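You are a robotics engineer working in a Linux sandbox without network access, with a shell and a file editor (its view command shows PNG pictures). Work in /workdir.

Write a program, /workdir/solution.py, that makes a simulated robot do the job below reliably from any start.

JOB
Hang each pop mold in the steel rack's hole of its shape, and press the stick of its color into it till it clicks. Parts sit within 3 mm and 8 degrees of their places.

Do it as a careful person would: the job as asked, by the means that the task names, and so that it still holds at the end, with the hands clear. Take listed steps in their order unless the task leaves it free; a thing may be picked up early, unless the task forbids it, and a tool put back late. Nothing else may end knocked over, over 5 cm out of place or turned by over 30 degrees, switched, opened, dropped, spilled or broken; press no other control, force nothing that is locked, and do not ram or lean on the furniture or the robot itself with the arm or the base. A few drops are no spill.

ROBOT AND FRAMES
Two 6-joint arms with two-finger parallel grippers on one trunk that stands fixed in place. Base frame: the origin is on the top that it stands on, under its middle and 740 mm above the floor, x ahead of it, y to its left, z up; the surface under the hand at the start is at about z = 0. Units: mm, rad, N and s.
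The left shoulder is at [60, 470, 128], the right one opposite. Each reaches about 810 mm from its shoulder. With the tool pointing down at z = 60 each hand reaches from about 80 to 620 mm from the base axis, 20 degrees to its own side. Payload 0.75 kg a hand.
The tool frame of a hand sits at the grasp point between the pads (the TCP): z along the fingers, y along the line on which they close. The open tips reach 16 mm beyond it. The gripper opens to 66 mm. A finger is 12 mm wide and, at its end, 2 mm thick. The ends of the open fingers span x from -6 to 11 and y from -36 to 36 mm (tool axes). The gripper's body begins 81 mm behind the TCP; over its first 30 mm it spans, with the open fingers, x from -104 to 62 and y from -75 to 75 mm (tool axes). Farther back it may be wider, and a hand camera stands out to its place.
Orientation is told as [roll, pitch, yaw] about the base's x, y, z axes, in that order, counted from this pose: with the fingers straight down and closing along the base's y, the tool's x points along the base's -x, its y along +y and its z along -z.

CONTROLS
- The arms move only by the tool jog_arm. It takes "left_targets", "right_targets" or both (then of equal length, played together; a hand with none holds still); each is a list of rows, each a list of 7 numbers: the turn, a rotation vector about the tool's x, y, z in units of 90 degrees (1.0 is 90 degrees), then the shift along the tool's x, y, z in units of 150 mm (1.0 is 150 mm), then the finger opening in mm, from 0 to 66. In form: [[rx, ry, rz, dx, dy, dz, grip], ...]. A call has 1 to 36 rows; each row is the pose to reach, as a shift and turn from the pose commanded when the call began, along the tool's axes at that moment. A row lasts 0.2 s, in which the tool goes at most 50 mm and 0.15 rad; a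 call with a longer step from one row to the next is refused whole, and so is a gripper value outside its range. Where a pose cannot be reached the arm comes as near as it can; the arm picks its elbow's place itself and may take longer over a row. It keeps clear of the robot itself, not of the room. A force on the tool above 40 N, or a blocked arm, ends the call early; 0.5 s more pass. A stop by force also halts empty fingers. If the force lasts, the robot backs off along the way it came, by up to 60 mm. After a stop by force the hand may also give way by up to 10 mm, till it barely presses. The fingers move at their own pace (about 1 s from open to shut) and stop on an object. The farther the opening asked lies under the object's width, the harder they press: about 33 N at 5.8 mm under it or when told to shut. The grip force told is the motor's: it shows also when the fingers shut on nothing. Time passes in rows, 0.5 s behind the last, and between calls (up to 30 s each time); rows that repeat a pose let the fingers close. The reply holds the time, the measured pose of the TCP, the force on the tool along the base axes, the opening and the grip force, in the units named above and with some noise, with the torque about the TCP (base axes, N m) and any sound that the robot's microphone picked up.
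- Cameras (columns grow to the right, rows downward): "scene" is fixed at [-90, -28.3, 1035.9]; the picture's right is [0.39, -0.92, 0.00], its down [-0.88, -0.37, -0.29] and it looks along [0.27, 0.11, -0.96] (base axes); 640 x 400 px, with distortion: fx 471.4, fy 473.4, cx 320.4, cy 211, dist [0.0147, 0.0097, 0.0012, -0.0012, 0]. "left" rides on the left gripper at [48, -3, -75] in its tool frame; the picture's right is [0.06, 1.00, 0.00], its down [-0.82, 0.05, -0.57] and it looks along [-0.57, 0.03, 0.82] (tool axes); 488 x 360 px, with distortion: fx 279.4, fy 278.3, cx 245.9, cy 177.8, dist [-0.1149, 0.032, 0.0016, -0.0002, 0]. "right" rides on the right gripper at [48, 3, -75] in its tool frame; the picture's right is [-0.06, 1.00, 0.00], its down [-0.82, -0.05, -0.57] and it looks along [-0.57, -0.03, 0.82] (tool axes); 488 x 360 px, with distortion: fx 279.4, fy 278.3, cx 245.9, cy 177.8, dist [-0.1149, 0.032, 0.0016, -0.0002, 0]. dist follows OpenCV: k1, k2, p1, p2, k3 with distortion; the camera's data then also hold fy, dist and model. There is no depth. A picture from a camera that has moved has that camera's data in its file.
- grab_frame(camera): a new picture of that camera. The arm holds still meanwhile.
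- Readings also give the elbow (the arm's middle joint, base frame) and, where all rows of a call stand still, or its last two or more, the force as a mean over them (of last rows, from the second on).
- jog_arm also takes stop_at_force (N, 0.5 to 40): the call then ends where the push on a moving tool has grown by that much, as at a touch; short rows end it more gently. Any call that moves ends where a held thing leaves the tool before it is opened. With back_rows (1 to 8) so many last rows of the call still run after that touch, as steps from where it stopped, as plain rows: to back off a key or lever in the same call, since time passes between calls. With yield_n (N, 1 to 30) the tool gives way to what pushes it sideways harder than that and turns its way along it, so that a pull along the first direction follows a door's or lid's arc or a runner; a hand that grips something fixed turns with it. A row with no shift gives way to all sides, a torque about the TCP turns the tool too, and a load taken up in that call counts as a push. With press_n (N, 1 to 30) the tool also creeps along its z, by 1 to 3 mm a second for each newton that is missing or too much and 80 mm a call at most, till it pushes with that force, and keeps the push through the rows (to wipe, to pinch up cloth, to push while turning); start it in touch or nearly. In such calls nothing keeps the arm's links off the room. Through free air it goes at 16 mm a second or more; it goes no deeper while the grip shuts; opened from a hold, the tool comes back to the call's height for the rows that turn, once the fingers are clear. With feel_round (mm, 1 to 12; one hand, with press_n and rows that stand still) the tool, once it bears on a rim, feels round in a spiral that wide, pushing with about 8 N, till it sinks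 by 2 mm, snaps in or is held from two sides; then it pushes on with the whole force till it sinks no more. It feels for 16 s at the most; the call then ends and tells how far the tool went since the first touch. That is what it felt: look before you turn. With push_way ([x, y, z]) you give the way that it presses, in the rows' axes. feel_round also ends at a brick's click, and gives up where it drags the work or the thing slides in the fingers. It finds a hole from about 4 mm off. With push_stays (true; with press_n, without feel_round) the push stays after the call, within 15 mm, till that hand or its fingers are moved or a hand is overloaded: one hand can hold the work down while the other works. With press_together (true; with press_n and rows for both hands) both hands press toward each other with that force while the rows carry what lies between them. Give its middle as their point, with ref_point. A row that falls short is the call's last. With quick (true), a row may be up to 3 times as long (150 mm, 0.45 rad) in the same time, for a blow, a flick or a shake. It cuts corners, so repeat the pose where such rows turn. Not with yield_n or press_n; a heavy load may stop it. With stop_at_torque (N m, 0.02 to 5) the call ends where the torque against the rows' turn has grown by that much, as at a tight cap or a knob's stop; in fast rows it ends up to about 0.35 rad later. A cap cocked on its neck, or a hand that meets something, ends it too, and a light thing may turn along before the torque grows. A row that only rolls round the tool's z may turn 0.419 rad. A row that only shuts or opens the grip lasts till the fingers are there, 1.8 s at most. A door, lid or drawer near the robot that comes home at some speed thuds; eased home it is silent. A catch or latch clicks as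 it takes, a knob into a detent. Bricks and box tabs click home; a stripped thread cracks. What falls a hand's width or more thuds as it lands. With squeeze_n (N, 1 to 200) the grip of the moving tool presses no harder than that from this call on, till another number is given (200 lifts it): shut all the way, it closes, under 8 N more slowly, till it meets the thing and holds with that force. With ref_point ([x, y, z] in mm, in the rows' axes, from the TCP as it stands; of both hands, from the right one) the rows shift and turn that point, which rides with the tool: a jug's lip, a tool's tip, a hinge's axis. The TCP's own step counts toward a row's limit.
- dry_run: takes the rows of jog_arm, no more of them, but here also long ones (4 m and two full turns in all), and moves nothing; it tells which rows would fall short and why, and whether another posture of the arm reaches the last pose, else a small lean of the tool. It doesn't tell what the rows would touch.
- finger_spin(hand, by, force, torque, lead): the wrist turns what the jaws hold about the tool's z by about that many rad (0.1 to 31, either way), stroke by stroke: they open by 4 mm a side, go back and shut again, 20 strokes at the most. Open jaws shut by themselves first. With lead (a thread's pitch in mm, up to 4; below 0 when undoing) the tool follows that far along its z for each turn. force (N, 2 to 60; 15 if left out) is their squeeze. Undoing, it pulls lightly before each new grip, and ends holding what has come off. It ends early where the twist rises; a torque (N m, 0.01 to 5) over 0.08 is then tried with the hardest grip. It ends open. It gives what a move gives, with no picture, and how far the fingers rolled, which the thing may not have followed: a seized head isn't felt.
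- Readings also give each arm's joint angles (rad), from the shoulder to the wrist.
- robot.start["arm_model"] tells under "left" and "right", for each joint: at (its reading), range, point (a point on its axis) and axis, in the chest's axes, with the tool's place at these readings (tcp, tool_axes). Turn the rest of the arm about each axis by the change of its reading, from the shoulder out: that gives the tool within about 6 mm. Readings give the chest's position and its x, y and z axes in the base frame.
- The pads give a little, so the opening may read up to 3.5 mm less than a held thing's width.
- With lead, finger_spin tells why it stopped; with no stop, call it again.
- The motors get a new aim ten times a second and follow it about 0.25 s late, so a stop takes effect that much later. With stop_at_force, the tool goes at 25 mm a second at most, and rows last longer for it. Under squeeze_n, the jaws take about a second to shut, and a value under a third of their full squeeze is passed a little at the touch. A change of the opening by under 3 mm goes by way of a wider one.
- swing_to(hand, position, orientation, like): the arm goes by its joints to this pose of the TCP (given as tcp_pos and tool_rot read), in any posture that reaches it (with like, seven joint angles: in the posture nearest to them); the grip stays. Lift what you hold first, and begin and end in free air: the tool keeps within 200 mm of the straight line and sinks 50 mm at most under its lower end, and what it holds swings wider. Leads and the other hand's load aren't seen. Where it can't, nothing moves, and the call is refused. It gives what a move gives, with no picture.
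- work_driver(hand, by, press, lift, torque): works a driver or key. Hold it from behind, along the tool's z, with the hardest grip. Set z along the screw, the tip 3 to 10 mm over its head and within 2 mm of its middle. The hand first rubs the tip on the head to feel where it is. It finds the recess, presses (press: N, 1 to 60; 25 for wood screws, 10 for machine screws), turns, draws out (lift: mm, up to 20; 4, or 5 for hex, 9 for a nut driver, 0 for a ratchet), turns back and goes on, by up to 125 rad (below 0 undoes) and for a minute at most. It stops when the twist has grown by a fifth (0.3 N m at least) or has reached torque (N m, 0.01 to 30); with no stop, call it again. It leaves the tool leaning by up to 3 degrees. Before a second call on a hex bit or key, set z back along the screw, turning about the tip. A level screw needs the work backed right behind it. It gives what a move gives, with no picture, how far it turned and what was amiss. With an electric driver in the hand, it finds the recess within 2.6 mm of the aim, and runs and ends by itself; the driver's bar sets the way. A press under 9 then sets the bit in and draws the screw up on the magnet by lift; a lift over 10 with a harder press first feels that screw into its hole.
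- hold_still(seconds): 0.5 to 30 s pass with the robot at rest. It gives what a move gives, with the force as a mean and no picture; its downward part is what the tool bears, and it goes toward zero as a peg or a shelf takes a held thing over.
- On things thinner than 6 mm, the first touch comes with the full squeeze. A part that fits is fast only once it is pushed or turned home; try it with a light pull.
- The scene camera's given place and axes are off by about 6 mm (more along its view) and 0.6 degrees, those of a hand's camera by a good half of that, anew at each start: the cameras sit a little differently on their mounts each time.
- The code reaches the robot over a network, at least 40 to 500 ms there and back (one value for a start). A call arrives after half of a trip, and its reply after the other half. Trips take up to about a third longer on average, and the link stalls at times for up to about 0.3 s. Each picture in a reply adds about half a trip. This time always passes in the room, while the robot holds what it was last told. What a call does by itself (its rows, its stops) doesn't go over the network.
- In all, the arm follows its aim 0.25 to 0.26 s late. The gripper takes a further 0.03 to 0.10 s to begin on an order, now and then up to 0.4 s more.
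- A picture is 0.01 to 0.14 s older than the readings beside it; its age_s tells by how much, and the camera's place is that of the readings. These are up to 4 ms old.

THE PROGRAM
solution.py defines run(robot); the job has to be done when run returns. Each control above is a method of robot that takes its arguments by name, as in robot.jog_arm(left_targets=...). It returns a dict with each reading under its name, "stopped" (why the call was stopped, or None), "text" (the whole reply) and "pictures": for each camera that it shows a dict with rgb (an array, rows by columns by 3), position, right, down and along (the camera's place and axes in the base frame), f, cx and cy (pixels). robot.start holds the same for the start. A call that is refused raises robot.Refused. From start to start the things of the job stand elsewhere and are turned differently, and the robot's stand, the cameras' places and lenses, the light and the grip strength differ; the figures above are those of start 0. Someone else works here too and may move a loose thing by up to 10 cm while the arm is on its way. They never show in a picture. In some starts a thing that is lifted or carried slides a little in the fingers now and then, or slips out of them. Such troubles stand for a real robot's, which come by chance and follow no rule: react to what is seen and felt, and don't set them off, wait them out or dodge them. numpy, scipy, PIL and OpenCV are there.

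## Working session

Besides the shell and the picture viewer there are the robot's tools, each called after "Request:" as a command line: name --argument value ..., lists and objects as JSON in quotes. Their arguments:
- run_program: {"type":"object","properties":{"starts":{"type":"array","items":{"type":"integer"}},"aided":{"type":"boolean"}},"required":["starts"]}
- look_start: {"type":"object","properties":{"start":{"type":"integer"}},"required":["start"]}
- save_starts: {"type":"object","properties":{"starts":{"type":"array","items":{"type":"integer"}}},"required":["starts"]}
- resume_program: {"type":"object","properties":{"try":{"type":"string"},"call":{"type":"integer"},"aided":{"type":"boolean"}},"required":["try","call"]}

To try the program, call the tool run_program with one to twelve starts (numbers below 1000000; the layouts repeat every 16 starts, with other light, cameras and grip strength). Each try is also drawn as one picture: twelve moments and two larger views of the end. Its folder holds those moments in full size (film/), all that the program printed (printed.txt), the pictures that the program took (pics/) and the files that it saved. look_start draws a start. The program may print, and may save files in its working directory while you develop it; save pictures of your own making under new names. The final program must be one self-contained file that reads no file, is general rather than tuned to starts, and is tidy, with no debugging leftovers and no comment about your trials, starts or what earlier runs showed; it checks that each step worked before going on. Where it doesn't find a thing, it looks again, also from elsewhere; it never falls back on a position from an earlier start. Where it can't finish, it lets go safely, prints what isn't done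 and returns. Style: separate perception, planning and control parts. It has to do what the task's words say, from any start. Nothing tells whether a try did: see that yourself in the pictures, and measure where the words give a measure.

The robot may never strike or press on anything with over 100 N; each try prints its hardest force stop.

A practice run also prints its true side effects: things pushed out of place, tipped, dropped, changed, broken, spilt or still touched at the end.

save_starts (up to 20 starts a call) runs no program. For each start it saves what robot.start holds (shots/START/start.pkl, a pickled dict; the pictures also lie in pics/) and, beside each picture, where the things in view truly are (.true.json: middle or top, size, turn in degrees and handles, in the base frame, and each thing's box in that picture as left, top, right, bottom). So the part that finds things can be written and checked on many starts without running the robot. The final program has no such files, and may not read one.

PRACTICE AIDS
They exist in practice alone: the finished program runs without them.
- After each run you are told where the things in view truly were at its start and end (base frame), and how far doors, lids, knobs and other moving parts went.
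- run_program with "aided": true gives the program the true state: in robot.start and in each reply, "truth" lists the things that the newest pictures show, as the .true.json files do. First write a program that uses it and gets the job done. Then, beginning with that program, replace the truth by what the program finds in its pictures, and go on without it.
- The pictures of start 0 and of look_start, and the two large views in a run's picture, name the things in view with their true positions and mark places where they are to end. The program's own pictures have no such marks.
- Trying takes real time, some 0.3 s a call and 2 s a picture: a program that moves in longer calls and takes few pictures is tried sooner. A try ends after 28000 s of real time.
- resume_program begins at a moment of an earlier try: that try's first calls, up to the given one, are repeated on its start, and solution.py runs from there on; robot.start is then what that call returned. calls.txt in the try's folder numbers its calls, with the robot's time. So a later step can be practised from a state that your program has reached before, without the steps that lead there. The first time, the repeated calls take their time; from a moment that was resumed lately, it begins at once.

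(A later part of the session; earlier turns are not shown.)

```bash
cd /workdir; cat src/a_*.py src/b_*.py
```

```text
"""Hang five pop molds in their rack and press each mold's stick home.

The program has five parts:
  geometry    rigid poses, the arms' kinematics, the shapes of the things
  perception  finds the things in pictures and calibrates the arms on the rack
  planning    chooses grasps, places and paths that touch nothing
  control     moves the soft arms along those paths
  job         the steps of the task, each one checked before the next

Units are mm and rad. A pose is a 4 x 4 matrix, in the base frame unless said otherwise.
"""
import contextlib
import copy
import itertools
from dataclasses import dataclass, field

import cv2
import numpy as np
from scipy.optimize import least_squares
from scipy.spatial import ConvexHull
from scipy.spatial.transform import Rotation

HANDS = ("left", "right")
DEG = np.pi / 180


# =====================================================================================
# Geometry: poses
# =====================================================================================

def _turn_about(axis, angle):
    angle = np.asarray(angle, float)
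    i, j = (axis + 1) % 3, (axis + 2) % 3
    out = np.zeros(angle.shape + (4, 4))
    out[..., axis, axis] = out[..., 3, 3] = 1
    out[..., i, i] = out[..., j, j] = np.cos(angle)
    out[..., j, i] = np.sin(angle)
    out[..., i, j] = -np.sin(angle)
    return out


def turn_x(angle):
    return _turn_about(0, angle)


def turn_y(angle):
    return _turn_about(1, angle)


def turn_z(angle):
    return _turn_about(2, angle)


def shift(x, y, z):
    x, y, z = np.broadcast_arrays(x, y, z)
    out = np.tile(np.eye(4), x.shape + (1, 1))
    out[..., :3, 3] = np.stack([x, y, z], -1)
    return out


def inverse(pose):
    return np.linalg.inv(pose)


def carry(pose, points):
    """Points (n x 3) given in a frame, as seen from outside it."""
    return points @ np.swapaxes(pose[..., :3, :3], -1, -2) + pose[..., None, :3, 3]


def to_pose(step):
    """The pose of a six-vector: rotation vector, then shift."""
    out = np.eye(4)
    out[:3, :3] = cv2.Rodrigues(np.asarray(step[:3], float))[0]
    out[:3, 3] = step[3:]
    return out


def to_step(pose):
    return np.r_[Rotation.from_matrix(pose[:3, :3]).as_rotvec(), pose[:3, 3]]


def between(a, b, share):
    return a @ to_pose(share * to_step(inverse(a) @ b))


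def apart(a, b):
    """Distance and angle between two poses."""
    step = to_step(inverse(a) @ b)
    return np.linalg.norm(step[3:]), np.linalg.norm(step[:3])


def moved(pose, offset):
    return shift(*offset) @ pose


def levelled(pose, z):
    """The level pose at that height with the same place and heading."""
    return shift(pose[0, 3], pose[1, 3], z) @ turn_z(heading(pose[:3, 0]))


def heading(vector):
    return np.arctan2(vector[1], vector[0])


def off_symmetry(angle, order):
    """How far an angle is from the nearest of so many evenly spread directions."""
    sector = 2 * np.pi / order
    return (angle + sector / 2) % sector - sector / 2


def lean(pose):
    """Angle between a frame's z axis and the vertical."""
    return np.arccos(np.clip(pose[2, 2], -1, 1))


def unit(vectors):
    return vectors / np.maximum(np.linalg.norm(vectors, axis=-1, keepdims=True), 1e-9)


def other(hand):
    return HANDS[1 - HANDS.index(hand)]


DOWN = turn_y(np.pi)


# =====================================================================================
# Geometry: kinematics of one arm
# =====================================================================================

class Kinematics:
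    """A six-joint arm with a spherical wrist, built from the robot's own arm model."""

    JOINTS = [0, 1, 3, 4, 5, 6]

    def __init__(self, model, chest):
        points = np.array(model["point"], float)
        shoulder, elbow, wrist = points[1], points[3], points[5]
        self.shoulder = shoulder + chest
        self.upper = np.linalg.norm(elbow - shoulder)
        self.fore = np.linalg.norm(wrist - elbow)
        self.hand = np.linalg.norm(np.array(model["tcp"]) - wrist)
        self.sense = np.sign(model["axis"][0][2])
        self.side = np.sign(self.shoulder[1])
        swing = self.sense * model["at"][0]
        outward = (elbow - shoulder) @ [np.cos(swing), np.sin(swing), 0]
        self.crook = np.arctan2(outward, elbow[2] - shoulder[2]) - model["at"][1]
        self.low, self.high = np.array(model["range"], float)[self.JOINTS].T

    def links(self, q):
        """Frames of the upper arm, the forearm and the tool for joint angles (... x 6)."""
        q = np.asarray(q, float)
        upper = shift(*self.shoulder) @ turn_z(self.sense * q[..., 0]) @ turn_y(q[..., 1] + self.crook)
        fore = upper @ shift(0, 0, self.upper) @ turn_y(q[..., 2] - self.crook)
        wrist = turn_z(self.sense * q[..., 3]) @ turn_y(q[..., 4]) @ turn_z(self.sense * q[..., 5])
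        return upper, fore, fore @ shift(0, 0, self.fore) @ wrist @ shift(0, 0, self.hand)

    def tool(self, q):
        return self.links(q)[2]

    def solve(self, pose):
        """Joint angles for tool poses, elbow up and wrist unflipped; NaN where out of reach."""
        wrist = pose[..., :3, 3] - self.hand * pose[..., :3, 2] - self.shoulder
        swing = np.arctan2(wrist[..., 1], wrist[..., 0])
        cosine = ((wrist ** 2).sum(-1) - self.upper ** 2 - self.fore ** 2) / (2 * self.upper * self.fore)
        bend = np.arccos(np.where(np.abs(cosine) <= 1, cosine, np.nan))
        rise = (np.arctan2(np.hypot(wrist[..., 0], wrist[..., 1]), wrist[..., 2])
                - np.arctan2(self.fore * np.sin(bend), self.upper + self.fore * np.cos(bend)))
        rest = turn_y(-rise - bend) @ turn_z(-swing) @ pose
        return np.stack([self.sense * swing, rise - self.crook, bend + self.crook,
                         self.sense * np.arctan2(rest[..., 1, 2], rest[..., 0, 2]),
                         np.arccos(np.clip(rest[..., 2, 2], -1, 1)),
                         self.sense * np.arctan2(rest[..., 2, 1], -rest[..., 2, 0])], -1)

    def leeway(self, q):
        """How far (rad) postures are from joint stops and singular postures; below 0: unusable."""
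        low = np.maximum(self.low, [-1.9, -9, self.crook + 0.3, -2.2, 0.25, -9])
        high = np.minimum(self.high, [2.7, 9, 9, 2.2, 9, 9])
        return np.nan_to_num(np.minimum(q - low, high - q).min(-1), nan=-1.0)


# =====================================================================================
# Geometry: shapes of the things
# =====================================================================================

COLOURS = ("purple", "red", "orange", "green", "yellow")      # in the order of the leaflet
HUES = dict(purple=272, red=359, orange=24, green=125, yellow=46)
SYMMETRY = dict(purple=3, red=24, orange=6, green=2, yellow=4)

# Two reaches each of: the rack's hole, the mold's top and foot, its cavity's top and floor.
CUTS = dict(purple=((19.8, 15.5), (19.8, 13.8), (16.9, 11.1), (15.3, 11.9), (16.5, 10.6)),
            red=((19.9, 19.9), (19.2, 19.2), (14.8, 14.8), (15.3, 15.3), (14.2, 14.2)),
            orange=((19.4, 19.4), (18.4, 18.4), (15.5, 15.5), (14.9, 14.9), (13.4, 13.4)),
            green=((23.5, 15.3), (22.3, 14.8), (18.2, 10.5), (18.3, 11.5), (16.8, 10.6)),
            yellow=((17.6, 21.7), (16.4, 21.0), (14.1, 19.0), (13.6, 16.9), (12.1, 16.2)))

RACK_TOP, HOLE_PITCH, BLOCK_TOP = 72.0, 64.0, 52.0
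COLLAR_RADIUS, COLLAR_DEPTH, MOLD_DEPTH = 25.0, 18.0, 82.0
CAP_RADIUS, CAP_TOP, PLUG_DEPTH, HANDLE_TOP, BLADE_DEPTH = 27.0, 4.0, 6.0, 45.8, 49.8
HANDLE_HALF, BLADE_HALF = (10.8, 6.3), (5.9, 1.4)
LEAFLET_LEAN = 27 * DEG
OPEN = 66.0                  # the fingers' widest gap
FINGERTIP = 16.5             # how far they reach along the tool's z
PINCH = (2.5, 0.0, 8.0)      # the middle of their tips' pads, in the tool's frame


def polygon(reaches):
    """The convex outline whose sides, at evenly spread directions, lie that far from the middle."""
    angles = np.arange(len(reaches)) * 2 * np.pi / len(reaches)
    normals = np.c_[np.cos(angles), np.sin(angles)]
    return np.array([np.linalg.solve(normals[[i - 1, i]], [reaches[i - 1], reaches[i]])
                     for i in range(len(reaches))])


def ellipse(a, b=None, corners=36):
    angles = np.arange(corners) * 2 * np.pi / corners
    return np.c_[a * np.cos(angles), (b or a) * np.sin(angles)]


def rectangle(a, b, bevel=0.0):
    if not bevel:
        return np.array([[a, -b], [a, b], [-a, b], [-a, -b]], float)
    corner = (a + b - bevel) / np.sqrt(2)
    return polygon([a, corner, b, corner] * 2)


def section(colour, reaches):
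    """The outline that goes with a colour: triangle, circle, hexagon, oval or square."""
    if colour in ("red", "green"):
        return ellipse(*reaches, corners=24)
    return polygon(reaches * 4) if colour == "yellow" else polygon(reaches * 3) @ [[0, 1], [-1, 0]]


def ring(outline, z):
    return np.c_[outline, np.full(len(outline), float(z))]


class Solid:
    """A convex body, given by its corners."""

    def __init__(self, *rings):
        self.corners = np.vstack(rings)
        self.planes = np.unique(np.round(ConvexHull(self.corners).equations, 5), axis=0)
        self.low, self.high = self.corners.min(0), self.corners.max(0)

    def blocks(self, eye, points, margin):
        """Which sight lines from the eye to the points pass through the body, grown by margin."""
        start = self.planes[:, :3] @ eye + self.planes[:, 3] - margin
        slope = (points - eye) @ self.planes[:, :3].T
        crossing = -start / np.where(np.abs(slope) < 1e-9, 1e-9, slope)
        enters = np.where(slope < 0, crossing, 0).max(1)
        leaves = np.where(slope >= 0, crossing, 1).min(1)
        return np.maximum(enters, 0) < np.minimum(leaves, 1)

    def distance(self, points, horizon):
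        """How far points are outside the body, at the least; rough beyond the horizon."""
        gaps = np.linalg.norm(np.maximum(np.maximum(self.low - points, points - self.high), 0), axis=1)
        close = gaps < horizon
        nearest = (points[close] @ self.planes[:, :3].T + self.planes[:, 3]).max(1)
        gaps[close] = np.where(gaps[close] > 0, np.maximum(gaps[close], nearest), nearest)
        return gaps


def box(x, y, z):
    return Solid(np.array(list(itertools.product(x, y, z)), float))


def cylinder(radius, bottom, top, corners=12):
    return Solid(ring(ellipse(radius, corners=corners), bottom), ring(ellipse(radius, corners=corners), top))


def finger_solids(gap):
    """The two fingers in the tool's frame: for each, the tapering tip and the knuckle."""
    tip = np.array([[7.5, 0, 16.5], [7.5, 1.6, 16.5], [-2.3, 0, 16.5], [-2.3, 1.6, 16.5],
                    [21, 0, -50], [21, 31, -50], [-26, 7, -50], [-26, 31, -50]])
    knuckle = np.array(list(itertools.product((-28, 27), (3, 34), (-81, -40))), float)
    return [Solid((corners + [0, gap / 2, 0]) * [1, side, 1]) for side in (-1, 1) for corners in (tip, knuckle)]


def hole(colour):
    """A hole's frame in the rack's frame."""
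    return shift(HOLE_PITCH * (COLOURS.index(colour) - 2), 0, 0)


# The rack's and the block's origins are the middles of their top faces; the leaflet's is the
# middle of its foot, with y to its back.
FURNITURE = dict(
    rack=[box((-170, 170), (-40, 40), (-3, 0)), box((-170, 170), (-50, 50), (-RACK_TOP, 3 - RACK_TOP)),
          box((-170, -158), (-40, 40), (-RACK_TOP, 0)), box((158, 170), (-40, 40), (-RACK_TOP, 0))],
    block=[box((-95, 95), (-58, 58), (-BLOCK_TOP, 0))],
    leaflet=[Solid(ring(rectangle(215, 100) + [0, 95], 0), ring(rectangle(215, 10) + [0, 138], 270))],
    carton=[cylinder(90, 0, 180)])

# The parts of the robot that never move: the camera's mast and the arms' feet, with the room it keeps round these.
STAND = [(np.eye(4), cylinder(52, 0, 45)), (np.eye(4), cylinder(34, 0, 110)), (np.eye(4), cylinder(24, 0, 700)),
         (np.eye(4), box((-90, 110), (-110, 110), (540, 800)))] + [
    (shift(60, 470 * side, 0), solid) for side in (-1, 1)
    for solid in (cylinder(118, 0, 32), cylinder(85, 0, 98), cylinder(56, 0, 170), box((-200, 0), (-65, 65), (0, 70)))]

# The room that a parked arm takes up.
PARKED = {hand: (shift(60, 460 * side, 0), box((-60, 320), (-90, 90), (290, 540))) for hand, side in zip(HANDS, (1, -1))}


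class Mold:
    """Its origin is the middle of its rim, z up, turned like its hole."""

    def __init__(self, colour):
        self.colour, self.name, self.symmetry = colour, f"{colour} mold", SYMMETRY[colour]
        _, top, foot, ledge, floor = (section(colour, reaches) for reaches in CUTS[colour])
        collar, lip = ellipse(COLLAR_RADIUS), ellipse(COLLAR_RADIUS - 0.5)
        self.solids = [Solid(ring(lip, 0), ring(collar, -0.5), ring(collar, -COLLAR_DEPTH)),
                       Solid(ring(top, -COLLAR_DEPTH), ring(foot, -MOLD_DEPTH))]
        self.openings = [ring(ellipse(21.9), 0), ring(ledge, -15), ring(floor, -79.5)]
        self.middle = np.array([0, 0, -35.0])
        self.rolls = np.arange(0, 360 / self.symmetry, 20) * DEG
        self.hull = np.vstack([ring(ellipse(COLLAR_RADIUS, corners=12), z) for z in (0, -COLLAR_DEPTH)]
                              + [ring(ellipse(20, corners=8), z) for z in (-40, -60, -MOLD_DEPTH)])
        self.crown = self.hull[:24]          # the part of it that shows when it is home
        self.at_home = self                  # what to look for then
        self.standing, self.lying = rest(self, np.eye(4)), rest(self, turn_x(82 * DEG))
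        self.rests = [(1.0, self.standing), (0.8, rest(self, turn_x(np.pi)))]
        self.rests += [(0.85, pose) for pose in HEADINGS @ self.lying]


class Stick:
    """Its origin is the middle of its cap's underside, z along the handle, x along the handle's width."""

    def __init__(self, colour):
        self.colour, self.name, self.symmetry = colour, f"{colour} stick", 2
        cap, lip = ellipse(CAP_RADIUS), ellipse(CAP_RADIUS - 0.5)
        handle, blade = rectangle(*HANDLE_HALF, bevel=2.5), rectangle(*BLADE_HALF)
        self.solids = [Solid(ring(lip, 0), ring(cap, 0.5), ring(cap, CAP_TOP - 0.5), ring(lip, CAP_TOP)),
                       Solid(ring(ellipse(21.5), 0), ring(ellipse(21.5), 1 - PLUG_DEPTH),
                             ring(ellipse(20.5), -PLUG_DEPTH)),
                       Solid(ring(handle, CAP_TOP), ring(handle, HANDLE_TOP - 2.5),
                             ring(rectangle(*np.subtract(HANDLE_HALF, 2.5)), HANDLE_TOP)),
                       Solid(ring(blade, -PLUG_DEPTH), ring(blade, -BLADE_DEPTH))]
        self.openings = []
        self.middle = np.array([0, 0, 3.0])
        self.rolls = np.arange(0, 180, 30) * DEG
        self.hull = np.vstack([ring(ellipse(CAP_RADIUS, corners=12), 2), ring(handle[::2], HANDLE_TOP),
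                               ring(blade, -BLADE_DEPTH), [[0, 0, -25], [0, 0, 25]]])
        self.crown = self.hull[:16]
        self.at_home = copy.copy(self)       # cap and handle, on top of the mold's collar
        self.at_home.solids = [self.solids[0], self.solids[2], MOLDS[colour].solids[0]]
        edgeways = turn_z(np.pi / 2)
        self.on_handle = [rest(self, turn_x(116.3 * DEG)), rest(self, turn_x(109.5 * DEG) @ edgeways)]
        self.on_blade = [rest(self, turn_x(63 * DEG)), rest(self, turn_x(68 * DEG) @ edgeways)]
        self.rests = [(0.95, pose) for pose in HEADINGS[:12:3] @ shift(0, 0, PLUG_DEPTH)]
        for odds, lying in zip((1.0, 0.9, 0.97), self.on_handle + self.on_blade):
            self.rests += [(odds, pose) for pose in HEADINGS @ lying]


HEADINGS = turn_z(np.arange(24) * 15 * DEG)


def rest(part, turned):
    """The pose in which a part, turned like that, touches the table."""
    return moved(turned, (0, 0, -min(carry(turned, solid.corners)[:, 2].min() for solid in part.solids)))


MOLDS = {colour: Mold(colour) for colour in COLOURS}
STICKS = {colour: Stick(colour) for colour in COLOURS}
PARTS = [*MOLDS.values(), *STICKS.values()]
```

```bash
cd /workdir; cat src/c_*.py
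```

```text
# =====================================================================================
# Perception: one picture
# =====================================================================================

class View:
    """A picture, its lens, and the best known pose of its camera."""

    NEUTRAL, DARK = -1, -2

    def __init__(self, picture, pose=None):
        self.focal = np.array([picture["f"], picture.get("fy", picture["f"])], float)
        self.centre = np.array([picture["cx"], picture["cy"]], float)
        self.warp = np.array(picture.get("dist", np.zeros(5)), float)
        self.told = np.eye(4)
        self.told[:3] = np.array([picture[key] for key in ("right", "down", "along", "position")]).T
        self.told[:3, :3] = Rotation.from_matrix(self.told[:3, :3]).as_matrix()
        self.pose = self.told if pose is None else pose
        self.screens = []        # (pose, solid, margin) of the robot's own parts in sight
        self.load = None         # (pose, solids) of the part that the hand holds

        rgb = cv2.GaussianBlur(picture["rgb"].astype(np.float32), (0, 0), 0.6)
        self.size = np.array(rgb.shape[1::-1])
        high, low = rgb.max(2), rgb.min(2)
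        pale = (high - low < 0.3 * high) & (high > 60) & (high < 250)
        white = np.percentile(rgb[pale], 70, axis=0) if pale.sum() > 500 else np.full(3, 170.0)
        tint = np.median(rgb[pale] / rgb[pale].mean(1, keepdims=True), axis=0) if pale.sum() > 500 else np.ones(3)
        self.rgb = (rgb / (tint * white.mean())).astype(np.float32)      # the table is about 1
        self.grey = np.log(self.rgb.mean(2) + 0.06)
        hue, saturation, value = cv2.split(cv2.cvtColor(self.rgb, cv2.COLOR_RGB2HSV))
        off = np.stack([np.abs((hue - HUES[colour] + 180) % 360 - 180) for colour in COLOURS])
        coloured = (saturation > 0.27) & (saturation * value > 0.07) & (off.min(0) < 35)
        self.labels = np.where(coloured, off.argmin(0), np.where(value < 0.5, self.DARK, self.NEUTRAL))
        self.dark = (self.labels == self.DARK).astype(np.float32)

    def moved_to(self, pose):
        """The same camera, hand and load at another pose, to work out what it would see."""
        twin, change = copy.copy(self), pose @ inverse(self.pose)
        twin.pose = pose
        twin.screens = [(change @ place, solid, margin) for place, solid, margin in self.screens]
        twin.load = self.load and (change @ self.load[0], self.load[1])
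        return twin

    def mask(self, colour):
        return self.labels == COLOURS.index(colour)

    def pixels(self, local):
        """Pixels of points given in the camera's frame."""
        depth = np.maximum(local[..., 2], 1.0)
        x, y = np.clip(local[..., 0] / depth, -2.5, 2.5), np.clip(local[..., 1] / depth, -2.5, 2.5)
        k1, k2, p1, p2, k3 = self.warp
        r2 = x * x + y * y
        gain = 1 + r2 * (k1 + r2 * (k2 + r2 * k3))
        return np.stack([x * gain + 2 * p1 * x * y + p2 * (r2 + 2 * x * x),
                         y * gain + p1 * (r2 + 2 * y * y) + 2 * p2 * x * y], -1) * self.focal + self.centre

    def project(self, points, frame=np.eye(4)):
        return self.pixels(carry(inverse(self.pose) @ frame, points))

    def inside(self, pixels, border=2):
        return ((pixels >= border) & (pixels <= self.size - 1 - border)).all(-1)

    def at_height(self, pixel, z):
        """The point at that height which a pixel shows, or None above the horizon."""
        matrix = np.array([[self.focal[0], 0, self.centre[0]], [0, self.focal[1], self.centre[1]], [0, 0, 1]])
        flat = cv2.undistortPoints(np.array([[pixel]], float), matrix, self.warp)[0, 0]
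        ray = self.pose[:3, :3] @ np.r_[flat, 1]
        return self.pose[:3, 3] + ray * (z - self.pose[2, 3]) / ray[2] if ray[2] < -0.1 else None

    def unscreened(self, points, frame, screens=()):
        """Which points of a frame are in the picture and behind none of the screening solids."""
        world = carry(frame, points)
        local = carry(inverse(self.pose), world)
        free = (local[:, 2] > 20) & self.inside(self.pixels(local), 3)
        held = [(self.load[0], solid, 3.0) for solid in self.load[1]] if self.load else []
        for pose, solid, margin in [*self.screens, *held, *screens]:
            back = inverse(pose)
            free &= ~solid.blocks((back @ self.pose)[:3, 3], carry(back, world), margin)
        return free

    def paint(self, canvas, pose, solids, origin=(0, 0), scale=1.0):
        """Fill the silhouettes of convex solids."""
        for solid in solids:
            pixels = (self.project(solid.corners, pose) - origin + 0.5) * scale - 0.5
            hull = cv2.convexHull(np.round(np.clip(pixels, -2000, 2000) * 16).astype(np.int32))
            cv2.fillConvexPoly(canvas, hull, 1, cv2.LINE_8, 4)
        return canvas


def sample(image, pixels):
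    pixels = pixels.astype(np.float32)
    return cv2.remap(image, pixels[..., 0], pixels[..., 1], cv2.INTER_LINEAR, borderMode=cv2.BORDER_REPLICATE)


# =====================================================================================
# Perception: fitting a model's edges to a picture
# =====================================================================================

@dataclass
class Edges:
    """Points on a model's edges. An outline has the thing's colour to one side only."""
    points: np.ndarray
    tangents: np.ndarray
    outline: np.ndarray

    @classmethod
    def along(cls, corners, spacing, outline=False):
        """Evenly spread points along a closed line, kept clear of its corners."""
        sides = np.roll(corners, -1, 0) - corners
        lengths = np.linalg.norm(sides, axis=1)
        counts = np.maximum(np.round(lengths / spacing), lengths > 0.3 * spacing).astype(int)
        side = np.repeat(np.arange(len(corners)), counts)
        share = (np.concatenate([np.arange(count) for count in counts]) + 0.75) / (counts[side] + 0.5)
        return cls(corners[side] + sides[side] * share[:, None], unit(sides[side]), np.full(len(side), outline))

    @classmethod
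    def join(cls, groups):
        return cls(*(np.concatenate([getattr(group, key) for group in groups])
                     for key in ("points", "tangents", "outline")))

    def __getitem__(self, chosen):
        return Edges(self.points[chosen], self.tangents[chosen], self.outline[chosen])

    def __len__(self):
        return len(self.points)

    def in_picture(self, view, pose):
        """Their pixels and their normals in the picture."""
        pixels = view.project(self.points, pose)
        along = unit(view.project(self.points + 0.3 * self.tangents, pose) - pixels)
        return pixels, np.stack([along[..., 1], -along[..., 0]], -1)


@dataclass
class Fit:
    pose: np.ndarray
    support: float = 0.0         # how many edge points the picture confirms
    count: int = 0               # how many should be in sight
    information: np.ndarray = field(default_factory=lambda: np.zeros((6, 6)))
    share: float = 1.0           # what share of its edges nothing hides

    @property
    def quality(self):
        return self.support / max(self.count, 1)


def nearest_edges(view, edges, pose, reach, mask):
    """For each edge point: the edge that the picture has near it, its normal and a weight."""
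    pixels, normals = edges.in_picture(view, pose)
    steps = np.arange(-reach - 2, reach + 2.01, 0.5)
    line = pixels[:, None] + steps[:, None] * normals[:, None]
    beside = 1.1 * np.stack([-normals[:, 1], normals[:, 0]], -1)[:, None]
    profile = sum(sample(view.rgb, line + k * beside) for k in (-1, 0, 1)) / 3
    slope = np.linalg.norm(profile[:, 2:] - profile[:, :-2], axis=2) / np.sqrt(3)
    level = profile.mean(2)[:, 1:-1] + 0.06
    steps = steps[4:-4]
    before, here, after = slope[:, 2:-4], slope[:, 3:-3], slope[:, 4:-2]
    contrast = here / level[:, 3:-3]
    strength = contrast / (contrast + 0.02) * (contrast > 0.006) * ((here >= before) & (here > after))
    if mask is not None:
        own = sample(mask, line)
        shaded = np.maximum(own, sample(view.dark, line))
        leaves = np.clip(1.5 * (own[:, :-8] - own[:, 8:]), 0, 1) * contrast / (contrast + 0.06)
        strength = strength * np.where(edges.outline[:, None], leaves, np.minimum(shaded[:, :-8], shaded[:, 8:]))
    best = (strength * np.exp(-0.5 * (steps / reach) ** 2)).argmax(1)
    chosen = np.arange(len(best)), best
    bend = np.minimum(before[chosen] - 2 * here[chosen] + after[chosen], -1e-9)
    offset = steps[best] + np.clip(0.25 * (before[chosen] - after[chosen]) / bend, -0.5, 0.5)
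    return pixels + offset[:, None] * normals, normals, strength[chosen]


def fit_edges(view, model, pose, prior, reaches, mask=None, bleed=0.0):
    """Move a pose till the model's edges lie on the picture's.

    model(pose) gives the edges in sight; prior(pose) gives misfits in standard deviations;
    bleed is by how many pixels a bright background eats into an outline.
    """
    nudges = [to_pose(step) for step in np.diag([1e-4] * 3 + [1e-2] * 3)]
    sizes = np.array([1e-4] * 3 + [1e-2] * 3)
    fit = Fit(pose)
    for reach in reaches:
        edges = model(pose)
        if len(edges) < 8:
            return Fit(pose)
        found, normals, weights = nearest_edges(view, edges, pose, reach, mask)
        found = found + bleed * normals * edges.outline[:, None]

        def misfit(trial):
            return np.r_[((view.project(edges.points, trial) - found) * normals).sum(1), prior(trial)]

        count = len(edges)
        for tolerance in (0.5 * reach, 0.3 * reach, 0.25 * reach):
            error = misfit(pose)
            slopes = (np.array([misfit(pose @ nudge) for nudge in nudges]) - error).T / sizes
            trust = np.ones(len(error))
            trust[:count] = weights / (1 + (error[:count] / tolerance) ** 2) / (0.45 * reach) ** 2
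            normal = slopes.T @ (slopes * trust[:, None]) + np.diag([1.0] * 3 + [1e-4] * 3)
            pose = pose @ to_pose(-np.linalg.solve(normal, slopes.T @ (trust * error)))
        support = (np.minimum(1.5 * weights, 1) * np.exp(-0.5 * (misfit(pose)[:count] / 0.8) ** 2)).sum()
        fit = Fit(pose, support, count, slopes[:count].T @ (slopes[:count] * trust[:count, None]))
    return fit


def near(reference, turn, offset):
    """A prior: the pose is the reference, give or take so much about and along its axes."""
    back, spread = inverse(reference), np.r_[np.broadcast_to(turn, 3), np.broadcast_to(offset, 3)]
    return lambda pose: to_step(back @ pose) / spread


def scattered(pose):
    """A pose, and six more a little to its sides."""
    return [pose] + [moved(pose, offset) for offset in ring(ellipse(7, corners=6), 0)]


def level_at(z, give, slant=0.0, tilt=DEG):
    """A prior: the origin is at that height and z leans by that much, anywhere and any way round."""
    def misfit(pose):
        leaning = [lean(pose) - slant] if slant > 0.2 else pose[:2, 2]
        return np.r_[(pose[2, 3] - z) / give, np.array(leaning) / tilt]
    return misfit


def search_level(view, edges, z, middle, span, headings, scales=(1.0,), keep=6):
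    """Best poses of a flat, level model at height z within span of a middle, by its edges alone."""
    cell = max(1.5, np.linalg.norm(np.r_[middle, z] - view.pose[:3, 3]) / view.focal[0])
    half = int(np.linalg.norm(edges.points, axis=1).max() * max(scales) / cell) + 3
    xs, ys = (m + cell * np.arange(-int(s / cell) - half, int(s / cell) + half + 1) for m, s in zip(middle, span))
    grid = np.stack(np.broadcast_arrays(xs[None], ys[:, None], float(z)), -1)
    seen = view.unscreened(grid.reshape(-1, 3), np.eye(4)).reshape(grid.shape[:2])
    flat = sample(view.grey, view.project(grid))
    gx, gy = cv2.Sobel(flat, -1, 1, 0) / 8, cv2.Sobel(flat, -1, 0, 1) / 8
    doubled = np.dstack([gx * gx - gy * gy, 2 * gx * gy]) * (seen / (gx * gx + gy * gy + 0.01 ** 2))[..., None]
    doubled = cv2.GaussianBlur(doubled.astype(np.float32), (0, 0), 1.0)
    rows, columns = doubled.shape[0] - 2 * half, doubled.shape[1] - 2 * half
    found = []
    for angle, scale in itertools.product(headings, scales):
        cells = np.round(carry(turn_z(angle), edges.points)[:, :2] * scale / cell).astype(int) + half
        across = 2 * (np.arctan2(edges.tangents[:, 1], edges.tangents[:, 0]) + angle) + np.pi
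        score = np.zeros((rows, columns), np.float32)
        for (i, j), way in zip(cells, np.c_[np.cos(across), np.sin(across)].astype(np.float32)):
            window = doubled[j:j + rows, i:i + columns]
            score += window[..., 0] * way[0] + window[..., 1] * way[1]
        for _ in range(2):
            j, i = np.unravel_index(score.argmax(), score.shape)
            spot = np.array([xs[i + half], ys[j + half], z])
            spot = view.pose[:3, 3] + (spot - view.pose[:3, 3]) / scale
            found.append((score[j, i], shift(*spot) @ turn_z(angle)))
            score[max(j - 8, 0):j + 9, max(i - 8, 0):i + 9] = -np.inf
    best = []
    for _, pose in sorted(found, key=lambda entry: -entry[0]):
        if len(best) < keep and all(gap > 15 or angle > 8 * DEG for gap, angle in (apart(pose, b) for b in best)):
            best.append(pose)
    return best


# =====================================================================================
# Perception: the rack, the things round it, and the fingers
# =====================================================================================

HOLE_EDGES = {colour: Edges.along(carry(hole(colour), ring(section(colour, CUTS[colour][0]), 0)), 4.0)
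              for colour in COLOURS}
RACK_EDGES = Edges.join([*HOLE_EDGES.values(), Edges.along(ring(rectangle(170, 40), 0), 8.0)])

BLOCK_HOLES = np.array([(33 * i, -32 if i % 2 else 32) for i in range(-2, 3)], float)
BLOCK_EDGES = Edges.join(
    [Edges.along(ring(ellipse(8, corners=12) + middle, 0), 4.0) for middle in BLOCK_HOLES]
    + [Edges.along(ring(rectangle(95, 58, bevel=5), 0), 8.0)])

FINGER_LINES = np.array([[[12.8, 13.3, -10], [7.5, 1.6, 16.5]], [[7.5, 0.15, 16.5], [-2.3, 0.15, 16.5]],
                         [[-2.3, 0.15, 16.5], [-19.1, 4.7, -30]]])


def fit_plate(view, edges, pose, prior, reaches, screens=()):
    def model(trial):
        return edges[view.unscreened(edges.points, trial, screens)]
    return fit_edges(view, model, pose, prior, reaches)


def plate_fits(view, edges, z):
    """Likely poses of the rack's or the block's top anywhere on the table, from afar, best first."""
    guesses = search_level(view, edges[::2], z, (280, 0), (300, 600), np.arange(0, 360, 3) * DEG, keep=10)
    fits = [fit_plate(view, edges, guess @ turn_z(way), level_at(z, 8), (4, 3, 2, 1.5))
            for guess in guesses for way in (0, np.pi)]
    return sorted(fits, key=lambda fit: -fit.support)


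def find_rack(view):
    fit = plate_fits(view, RACK_EDGES, RACK_TOP)[0]
    return levelled(fit.pose, RACK_TOP) if fit.support > 0.5 * len(RACK_EDGES) else None


def find_block(view):
    """The block's pose, or None. Most of its holes must show, darker than its top."""
    holes = ring(BLOCK_HOLES, 0)
    for fit in plate_fits(view, BLOCK_EDGES, BLOCK_TOP):
        inside, *beside = (sample(view.grey, view.project(holes + (step, 0, 0), fit.pose)[None])[0]
                           for step in (0, -17, 17))
        if fit.support > 0.5 * len(BLOCK_EDGES) and (inside < np.min(beside, axis=0) - 0.25).sum() >= 3:
            return levelled(fit.pose, BLOCK_TOP)
    return None


def find_filled_rack(view, rack, colours):
    """The rack from afar, not far from where it was, by its edges and the molds that hang in it; or None."""
    seats = np.array([hole(colour)[:3, 3] for colour in colours])
    edges = RACK_EDGES[np.linalg.norm(RACK_EDGES.points[:, None] - seats, axis=2).min(1) > 30]
    masks = [cv2.blur(view.mask(colour).astype(np.float32), (9, 9)) for colour in colours]

    def molds_seen(pose):
        pixels = view.project(seats + (0, 0, COLLAR_DEPTH), pose)
        return sum(sample(mask, pixel[None, None])[0, 0] for mask, pixel in zip(masks, pixels))

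    if molds_seen(rack) > 0.75 * len(colours):
        return rack
    guesses = [shift(*spot[:2], RACK_TOP) @ turn_z(heading(rack[:3, 0]) + turn * DEG) @ shift(*-seat)
               for colour, seat in zip(colours, seats)
               for _, spot, _ in patches(view, view.mask(colour), RACK_TOP + COLLAR_DEPTH)
               if np.linalg.norm(spot - carry(rack, seat[None])) < 200 for turn in range(-45, 46, 2)]
    fits = [fit_plate(view, edges, guess, near(guess, (DEG, DEG, 2 * DEG), 5), (4, 3, 2, 1.5))
            for guess in sorted(guesses, key=molds_seen, reverse=True)[:100]]
    fit = max(fits, key=lambda trial: trial.quality + molds_seen(trial.pose) / len(colours), default=None)
    if fit is None or fit.quality < 0.4 or molds_seen(fit.pose) < 0.5 * len(colours):
        return None
    return levelled(fit.pose, RACK_TOP)


def find_rack_near(view, rack, span):
    """The rack in a hand's picture, within span of where it is thought to be, either way round."""
    spread = np.arange(-3, 4) * 3 * DEG * span / 60
    headings = heading(rack[:3, 0]) + np.r_[spread, spread + np.pi]
    guesses = search_level(view, RACK_EDGES[::2], RACK_TOP, rack[:2, 3], (span, span), headings, (0.95, 1, 1.05))
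    fits = [fit_plate(view, RACK_EDGES, guess, near(guess, 4 * DEG, 15), (8, 6, 4, 3, 2, 2)) for guess in guesses]
    return max(fits, key=lambda fit: fit.support)


def patches(view, mask, z):
    """For each patch of a mask: its pixel, the point at height z that this shows, and its area in mm2."""
    _, _, stats, middles = cv2.connectedComponentsWithStats(mask.astype(np.uint8))
    for pixel, count in zip(middles[1:], stats[1:, cv2.CC_STAT_AREA]):
        spot = view.at_height(pixel, z) if count > 12 else None
        if spot is not None and -130 < spot[0] < 800 and abs(spot[1]) < 780:
            yield pixel, spot, count * (np.linalg.norm(spot - view.pose[:3, 3]) / view.focal[0]) ** 2


def find_leaflet(view):
    """The leaflet's pose, from the row of five coloured discs in its lower corner, or None."""
    pitch, first = 34.4, carry(turn_x(-LEAFLET_LEAN), np.array([[19.0, 0, 45]]))[0]
    discs = [(i, spot) for i, colour in enumerate(COLOURS)
             for _, spot, area in patches(view, view.mask(colour), first[2]) if 200 < area < 1100]
    best, least = None, np.inf
    for (i, a), (j, b) in itertools.combinations(discs, 2):
        if j - i < 3 or abs(np.linalg.norm(b - a) / (j - i) - pitch) > 3:
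            continue
        step = (b - a) / (j - i)
        misses = [min([np.linalg.norm(spot - a - (k - i) * step) for m, spot in discs if m == k] + [10])
                  for k in range(5)]
        if sum(misses) < min(least, 15):
            best, least = shift(*(a - i * step)) @ turn_z(heading(step)) @ shift(*-first), sum(misses)
    return best


def find_carton(view):
    """The pose of the red carton, which is far larger than any part, or None."""
    for _, spot, area in patches(view, view.mask("red"), 100.0):
        if area > 6500:
            return shift(*spot[:2], 0)
    return None


def find_table_edge(view):
    """How far to the left the table reaches, where the shaded wall begins; or None."""
    xs, ys = np.arange(-50, 700, 10.0), np.arange(500, 820, 4.0)
    pixels = view.project(np.array([[[x, y, 0] for y in ys] for x in xs]))
    bare = cv2.erode((view.labels == View.NEUTRAL).astype(np.float32), np.ones((7, 7)))
    usable = (sample(bare, pixels) > 0.99) & view.inside(pixels)
    usable, grey = usable[:, :-4] & usable[:, 4:], sample(view.grey, pixels)
    steps = np.clip(grey[:, :-4] - grey[:, 4:], -0.1, 0.1) * usable
    darkens = steps.sum(0) / np.sqrt(np.maximum(usable.sum(0), 20)) > 0.3
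    return ys[2 + darkens.argmax()] if darkens.any() else None


def fit_fingers(view, tool, gap):
    """The tool's pose as the hand's own camera sees it, from the outline of the open fingers."""
    points, tangents = [], []
    for side, (line, count) in itertools.product((-1, 1), zip(FINGER_LINES, (14, 5, 20))):
        start, end = (line + [0, gap / 2, 0]) * [1, side, 1]
        points.append(start + (end - start) * (np.arange(count)[:, None] + 1) / (count + 1))
        tangents.append(np.tile(unit(end - start) * -side, (count, 1)))
    edges = Edges(np.vstack(points), np.vstack(tangents), np.ones(2 * 39, bool))
    return fit_edges(view, lambda _: edges, tool, near(tool, 0.5 * DEG, 5.0), (30, 20, 10, 5, 3, 2), view.dark)
```

```bash
cd /workdir; cat src/d_*.py src/e_*.py
```

```text
# =====================================================================================
# Perception: calibrating the arms on the rack
# =====================================================================================

class Calibration:
    """What the motors' readings miss: each joint's zero and each hand camera's seat.

    Both are solved from sightings of the rack and of the fingers, together with the rack's pose.
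    An arm's errors are six joint zeros, six for its camera's seat and six for its foot.
    """

    SPREAD = np.r_[np.array([0.6, 0.45, 0.35, 3, 2, 2.5]) * DEG, [0.3 * DEG] * 3, 2, 2, 4,
                   np.array([0.4, 0.4, 0.1]) * DEG, 1, 1, 1]
    RACK_JITTER = np.diag(np.r_[np.array([0.45, 0.15, 0.1]) * DEG, 0.25, 0.25, 0.5] ** 2)
    FINGER_JITTER = np.diag(np.r_[[0.15 * DEG] * 3, 0.4, 0.4, 0.8] ** 2)

    def __init__(self, arms, seats):
        self.arms, self.seats = arms, seats
        self.errors = {hand: np.zeros(len(self.SPREAD)) for hand in HANDS}
        self.finger_sightings, self.rack_sightings, self.racks = [], [], []

    def links(self, hand, q, errors=None):
        """The true frames of the upper arm, the forearm and the tool for joint readings."""
        errors = self.errors[hand] if errors is None else errors
        foot = self._foot(hand, errors)
        return [foot @ link for link in self.arms[hand].links(q + errors[:6])]

    def _foot(self, hand, errors):
        place = shift(*self.arms[hand].shoulder[:2], 0)
        return place @ to_pose(errors[12:]) @ inverse(place)

    def tool(self, hand, q):
        return self.links(hand, q)[2]

    def seat(self, hand):
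        """The camera's true pose in the tool's frame."""
        return self.seats[hand] @ to_pose(self.errors[hand][6:12])

    def joints(self, hand, tool):
        """The joint readings at which the tool truly has these poses."""
        errors = self.errors[hand]
        return self.arms[hand].solve(inverse(self._foot(hand, errors)) @ tool) - errors[:6]

    @property
    def rack(self):
        x, y, angle = self.racks[-1]
        return shift(x, y, RACK_TOP) @ turn_z(angle)

    def rack_stands_at(self, pose):
        """Begin a new account of the rack's pose: it was first found, or has been moved."""
        self.racks.append(np.array([pose[0, 3], pose[1, 3], heading(pose[:3, 0])]))

    @staticmethod
    def _whitener(information, jitter):
        spread = np.linalg.inv(information + np.diag([10.0] * 3 + [1e-3] * 3)) + jitter
        return np.linalg.inv(np.linalg.cholesky(spread))

    def add_fingers(self, hand, camera, fit):
        whitener = self._whitener(fit.information, self.FINGER_JITTER)
        self.finger_sightings.append((hand, inverse(fit.pose) @ camera, whitener))

    def add_rack(self, hand, q, camera, fit):
        whitener = self._whitener(fit.information / 4, self.RACK_JITTER)
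        self.rack_sightings.append((hand, q, len(self.racks) - 1, inverse(fit.pose) @ camera, whitener))

    def solve(self):
        size = len(self.SPREAD)
        racks_before = np.array(self.racks).ravel()
        rack_spread = np.tile([25, 25, 5 * DEG], len(self.racks))

        def soften(error):
            return error / (1 + error @ error / 25) ** 0.4

        def misfits(x):
            errors = dict(zip(HANDS, (x[:size], x[size:2 * size])))
            seats = {hand: self.seats[hand] @ to_pose(errors[hand][6:12]) for hand in HANDS}
            racks = [shift(a, b, RACK_TOP) @ turn_z(c) for a, b, c in x[2 * size:].reshape(-1, 3)]
            out = [errors[hand] / self.SPREAD for hand in HANDS] + [(x[2 * size:] - racks_before) / rack_spread]
            for hand, camera, whitener in self.finger_sightings:
                out.append(soften(whitener @ to_step(camera @ inverse(seats[hand]))))
            for hand, q, stand, camera, whitener in self.rack_sightings:
                expected = self.links(hand, q, errors[hand])[2] @ seats[hand]
                out.append(soften(whitener @ to_step(camera @ inverse(expected) @ racks[stand])))
            return np.concatenate(out)

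        start = np.concatenate([self.errors[hand] for hand in HANDS] + [racks_before])
        scale = np.r_[self.SPREAD, self.SPREAD, rack_spread]
        result = least_squares(lambda step: misfits(start + step * scale), np.zeros(len(start)), method="lm",
                               xtol=1e-4, ftol=1e-4, max_nfev=12 * len(start))
        x = start + result.x * scale
        self.errors = dict(zip(HANDS, (x[:size], x[size:2 * size])))
        self.racks = list(x[2 * size:].reshape(-1, 3))


# =====================================================================================
# Perception: molds and sticks
# =====================================================================================

def part_edges(view, part, pose, spacing):
    """The edges of a part that the camera would see: its contours and, for a mold, its inside."""
    eye = (inverse(pose) @ view.pose)[:3, 3]
    groups = []
    for solid in part.solids:
        local = carry(inverse(view.pose) @ pose, solid.corners)
        flat = local[:, :2] / np.maximum(local[:, 2:], 1.0)
        hull = cv2.convexHull(flat.astype(np.float32), returnPoints=False)[:, 0]
        edges = Edges.along(solid.corners[hull], spacing, outline=True)
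        shown = np.ones(len(edges), bool)
        for rest in part.solids:
            if rest is not solid and len(edges):
                shown &= ~rest.blocks(eye, edges.points, 0.3)
                edges.outline &= ~rest.blocks(eye, eye + 4 * (edges.points - eye), 0.0)
        groups.append(edges[shown])
    if eye[2] > 0:
        for depth, line in enumerate(part.openings):
            edges = Edges.along(line, spacing)
            for nearer in part.openings[:depth]:
                share = (nearer[0, 2] - eye[2]) / (edges.points[:, 2] - eye[2])
                edges = edges[within(nearer, eye + share[:, None] * (edges.points - eye), 0.8)]
            groups.append(edges)
    return Edges.join(groups)


def within(outline, points, margin):
    """Which points lie inside a convex, anticlockwise outline by more than the margin."""
    sides = unit(np.roll(outline, -1, 0) - outline)
    offsets = points[:, None] - outline
    return (sides[:, 0] * offsets[..., 1] - sides[:, 1] * offsets[..., 0] > margin).all(1)


def fit_part(view, part, pose, prior, reaches, screens=()):
    spacing = max(2.0, 3 * np.linalg.norm(pose[:3, 3] - view.pose[:3, 3]) / view.focal[0])
    own = view.mask(part.colour)
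    foreign = cv2.erode(((view.labels >= 0) & ~own).astype(np.float32), np.ones((5, 5)))

    def model(trial):
        edges = part_edges(view, part, trial, spacing)
        covered = sample(foreign, view.project(edges.points, trial)[None])[0] > 0.5
        return edges[view.unscreened(edges.points, trial, screens) & ~covered]

    fit = fit_edges(view, model, pose, prior, reaches, own.astype(np.float32), bleed=0.4)
    fit.share = fit.count / max(len(part_edges(view, part, fit.pose, spacing)), 1)
    return fit


def resting_prior(part, pose):
    """A prior that says how a part in about this pose must rest: level, or on its flange and one end."""
    if min(lean(pose), np.pi - lean(pose)) < 6 * DEG:
        loose = near(pose, 20 * DEG, 8.0)
        return lambda trial: np.r_[loose(trial), trial[:2, 2] / (0.15 * DEG)]

    def lows(trial):
        heights = [(solid.corners @ trial[2, :3]).min() + trial[2, 3] for solid in part.solids]
        return np.array([heights[0], min(heights[1:])])

    top = min((0.0, BLOCK_TOP, RACK_TOP), key=lambda z: abs(lows(pose)[0] - z))
    loose = near(pose, 12 * DEG, 10.0)
    return lambda trial: np.r_[loose(trial), (lows(trial) - top) / 2.5, np.diff(lows(trial)) / 0.15]


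def track_part(view, part, pose, screens=()):
    """Refine a pose that is nearly right. The part is taken to be at rest, unless the picture says otherwise."""
    reaches = (8, 6, 4, 3, 2, 2)
    free = fit_part(view, part, pose, near(pose, 8 * DEG, 8.0), reaches, screens)
    settled = fit_part(view, part, pose, resting_prior(part, pose), reaches, screens)
    return settled if settled.support > 0.9 * free.support else free


def refine_guesses(view, part, guesses, screens=()):
    """The best fit from rough poses whose turn about the part's own axis is unknown."""
    rough = [fit_part(view, part, trial, near(trial, (DEG, DEG, 8 * DEG), 15), (10, 7, 4), screens)
             for guess in guesses for trial in guess @ turn_z(part.rolls)]
    rough.sort(key=lambda fit: -fit.support * fit.quality)
    fits = [track_part(view, part, fit.pose, screens) for fit in rough[:3]]
    return max(fits, key=lambda fit: fit.support * fit.quality, default=None)


def silhouette_guesses(view, part, own, tops):
    """Resting poses whose silhouettes best cover patches of a mask, best first, with their scores.

    tops(spot) gives the heights of what the part could rest on there.
    """
    hidden = np.zeros(own.shape, np.uint8)
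    for pose, solid, _ in view.screens:
        view.paint(hidden, pose, [solid])
    worth = np.where(own, 1.0, np.where(view.labels == View.NEUTRAL, -1.0, -0.4) * (hidden == 0)).astype(np.float32)
    best = []
    for pixel, spot, area in patches(view, own, 40.0):
        if 350 < area < 25000:
            kept = []
            guesses = patch_guesses(view, part, worth, pixel, spot, area, tops(spot))
            for score, pose in sorted(guesses, key=lambda guess: -guess[0]):
                if len(kept) < 4 and not any(alike(pose, known, 20, 25 * DEG) for _, known in kept):
                    kept.append((score, pose))
            best += kept
    return sorted(best, key=lambda guess: -guess[0])


def patch_guesses(view, part, worth, pixel, spot, area, heights):
    """Slide the silhouette of each resting pose over one patch."""
    size, margin, per_mm = 130, 22, 0.55
    scale = per_mm * np.linalg.norm(spot - view.pose[:3, 3]) / view.focal[0]
    origin = pixel - size / 2 / scale
    matrix = np.c_[scale * np.eye(2), (0.5 - origin) * scale - 0.5]
    window = cv2.warpAffine(cv2.GaussianBlur(worth, (0, 0), 0.4 / scale), matrix, (size, size))
    for (odds, resting), height in itertools.product(part.rests, heights):
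        if carry(resting, part.hull)[:, 2].min() + height < -10:
            continue
        middle = carry(resting, part.middle[None])[0]
        spot = view.at_height(pixel, middle[2] + height)
        pose = moved(resting, spot - middle)
        stencil = view.paint(np.zeros((size - 2 * margin,) * 2, np.uint8), pose, part.solids,
                             origin + margin / scale, scale).astype(np.float32)
        _, score, _, corner = cv2.minMaxLoc(cv2.matchTemplate(window, stencil, cv2.TM_CCORR))
        found = view.at_height(pixel + (np.array(corner) - margin) / scale, spot[2])
        if found is not None:
            covered = max(stencil.sum(), 1)
            score *= odds * (0.9 if height and lean(pose) > 0.1 else 1)
            yield score / np.clip(area * per_mm ** 2, covered, 1.6 * covered), moved(pose, found - spot)


def alike(a, b, distance, angle):
    """Whether two poses of a part have about the same place and axis."""
    return np.linalg.norm(a[:3, 3] - b[:3, 3]) < distance and a[:3, 2] @ b[:3, 2] > np.cos(angle)


def bears_out(view, part, pose, screens=()):
    """Whether a picture has the part's colour where a pose puts it, as far as that is in sight."""
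    points = part.hull * (0.8, 0.8, 0.9)
    pixels = view.project(points[view.unscreened(points, pose, screens)], pose)
    return len(pixels) < 3 or sample(view.mask(part.colour).astype(np.float32), pixels[None]).mean() > 0.55


def measure_grasp(view, tool, hold):
    """Where a held part really sits: the tool's pose in its frame, or None if it is not seen."""
    expected = tool @ inverse(hold.grasp)
    pinch = tool @ shift(*PINCH)

    def tried(swing, slide):
        start = pinch @ shift(0, 0, slide) @ turn_y(swing) @ inverse(pinch) @ expected
        carrier = inverse(start) @ pinch
        loose = near(start @ carrier, (2.5 * DEG, 8 * DEG, 6 * DEG), (4, 0.7, 4))
        return fit_part(view, hold.part, start, lambda pose: loose(pose @ carrier), (14, 10, 6, 4, 3, 2, 2))

    fit = tried(0, 0)
    if fit.quality < 0.65:
        fits = [fit] + [tried(swing * DEG, slide) for swing in range(-60, 61, 12) for slide in (-4, 3, 10)]
        fit = max(fits, key=lambda trial: trial.support * trial.quality)
    if fit.quality < 0.45 or fit.support < 15:
        return None
    grasp = inverse(fit.pose) @ tool
    if isinstance(hold.part, Mold):
        return grasp
    # A stick that sits rolled on its flats may or may not square up as it is pressed: split the difference.
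    return turn_z(-off_symmetry(heading(grasp[:3, 1]), 4) / 2) @ grasp
```

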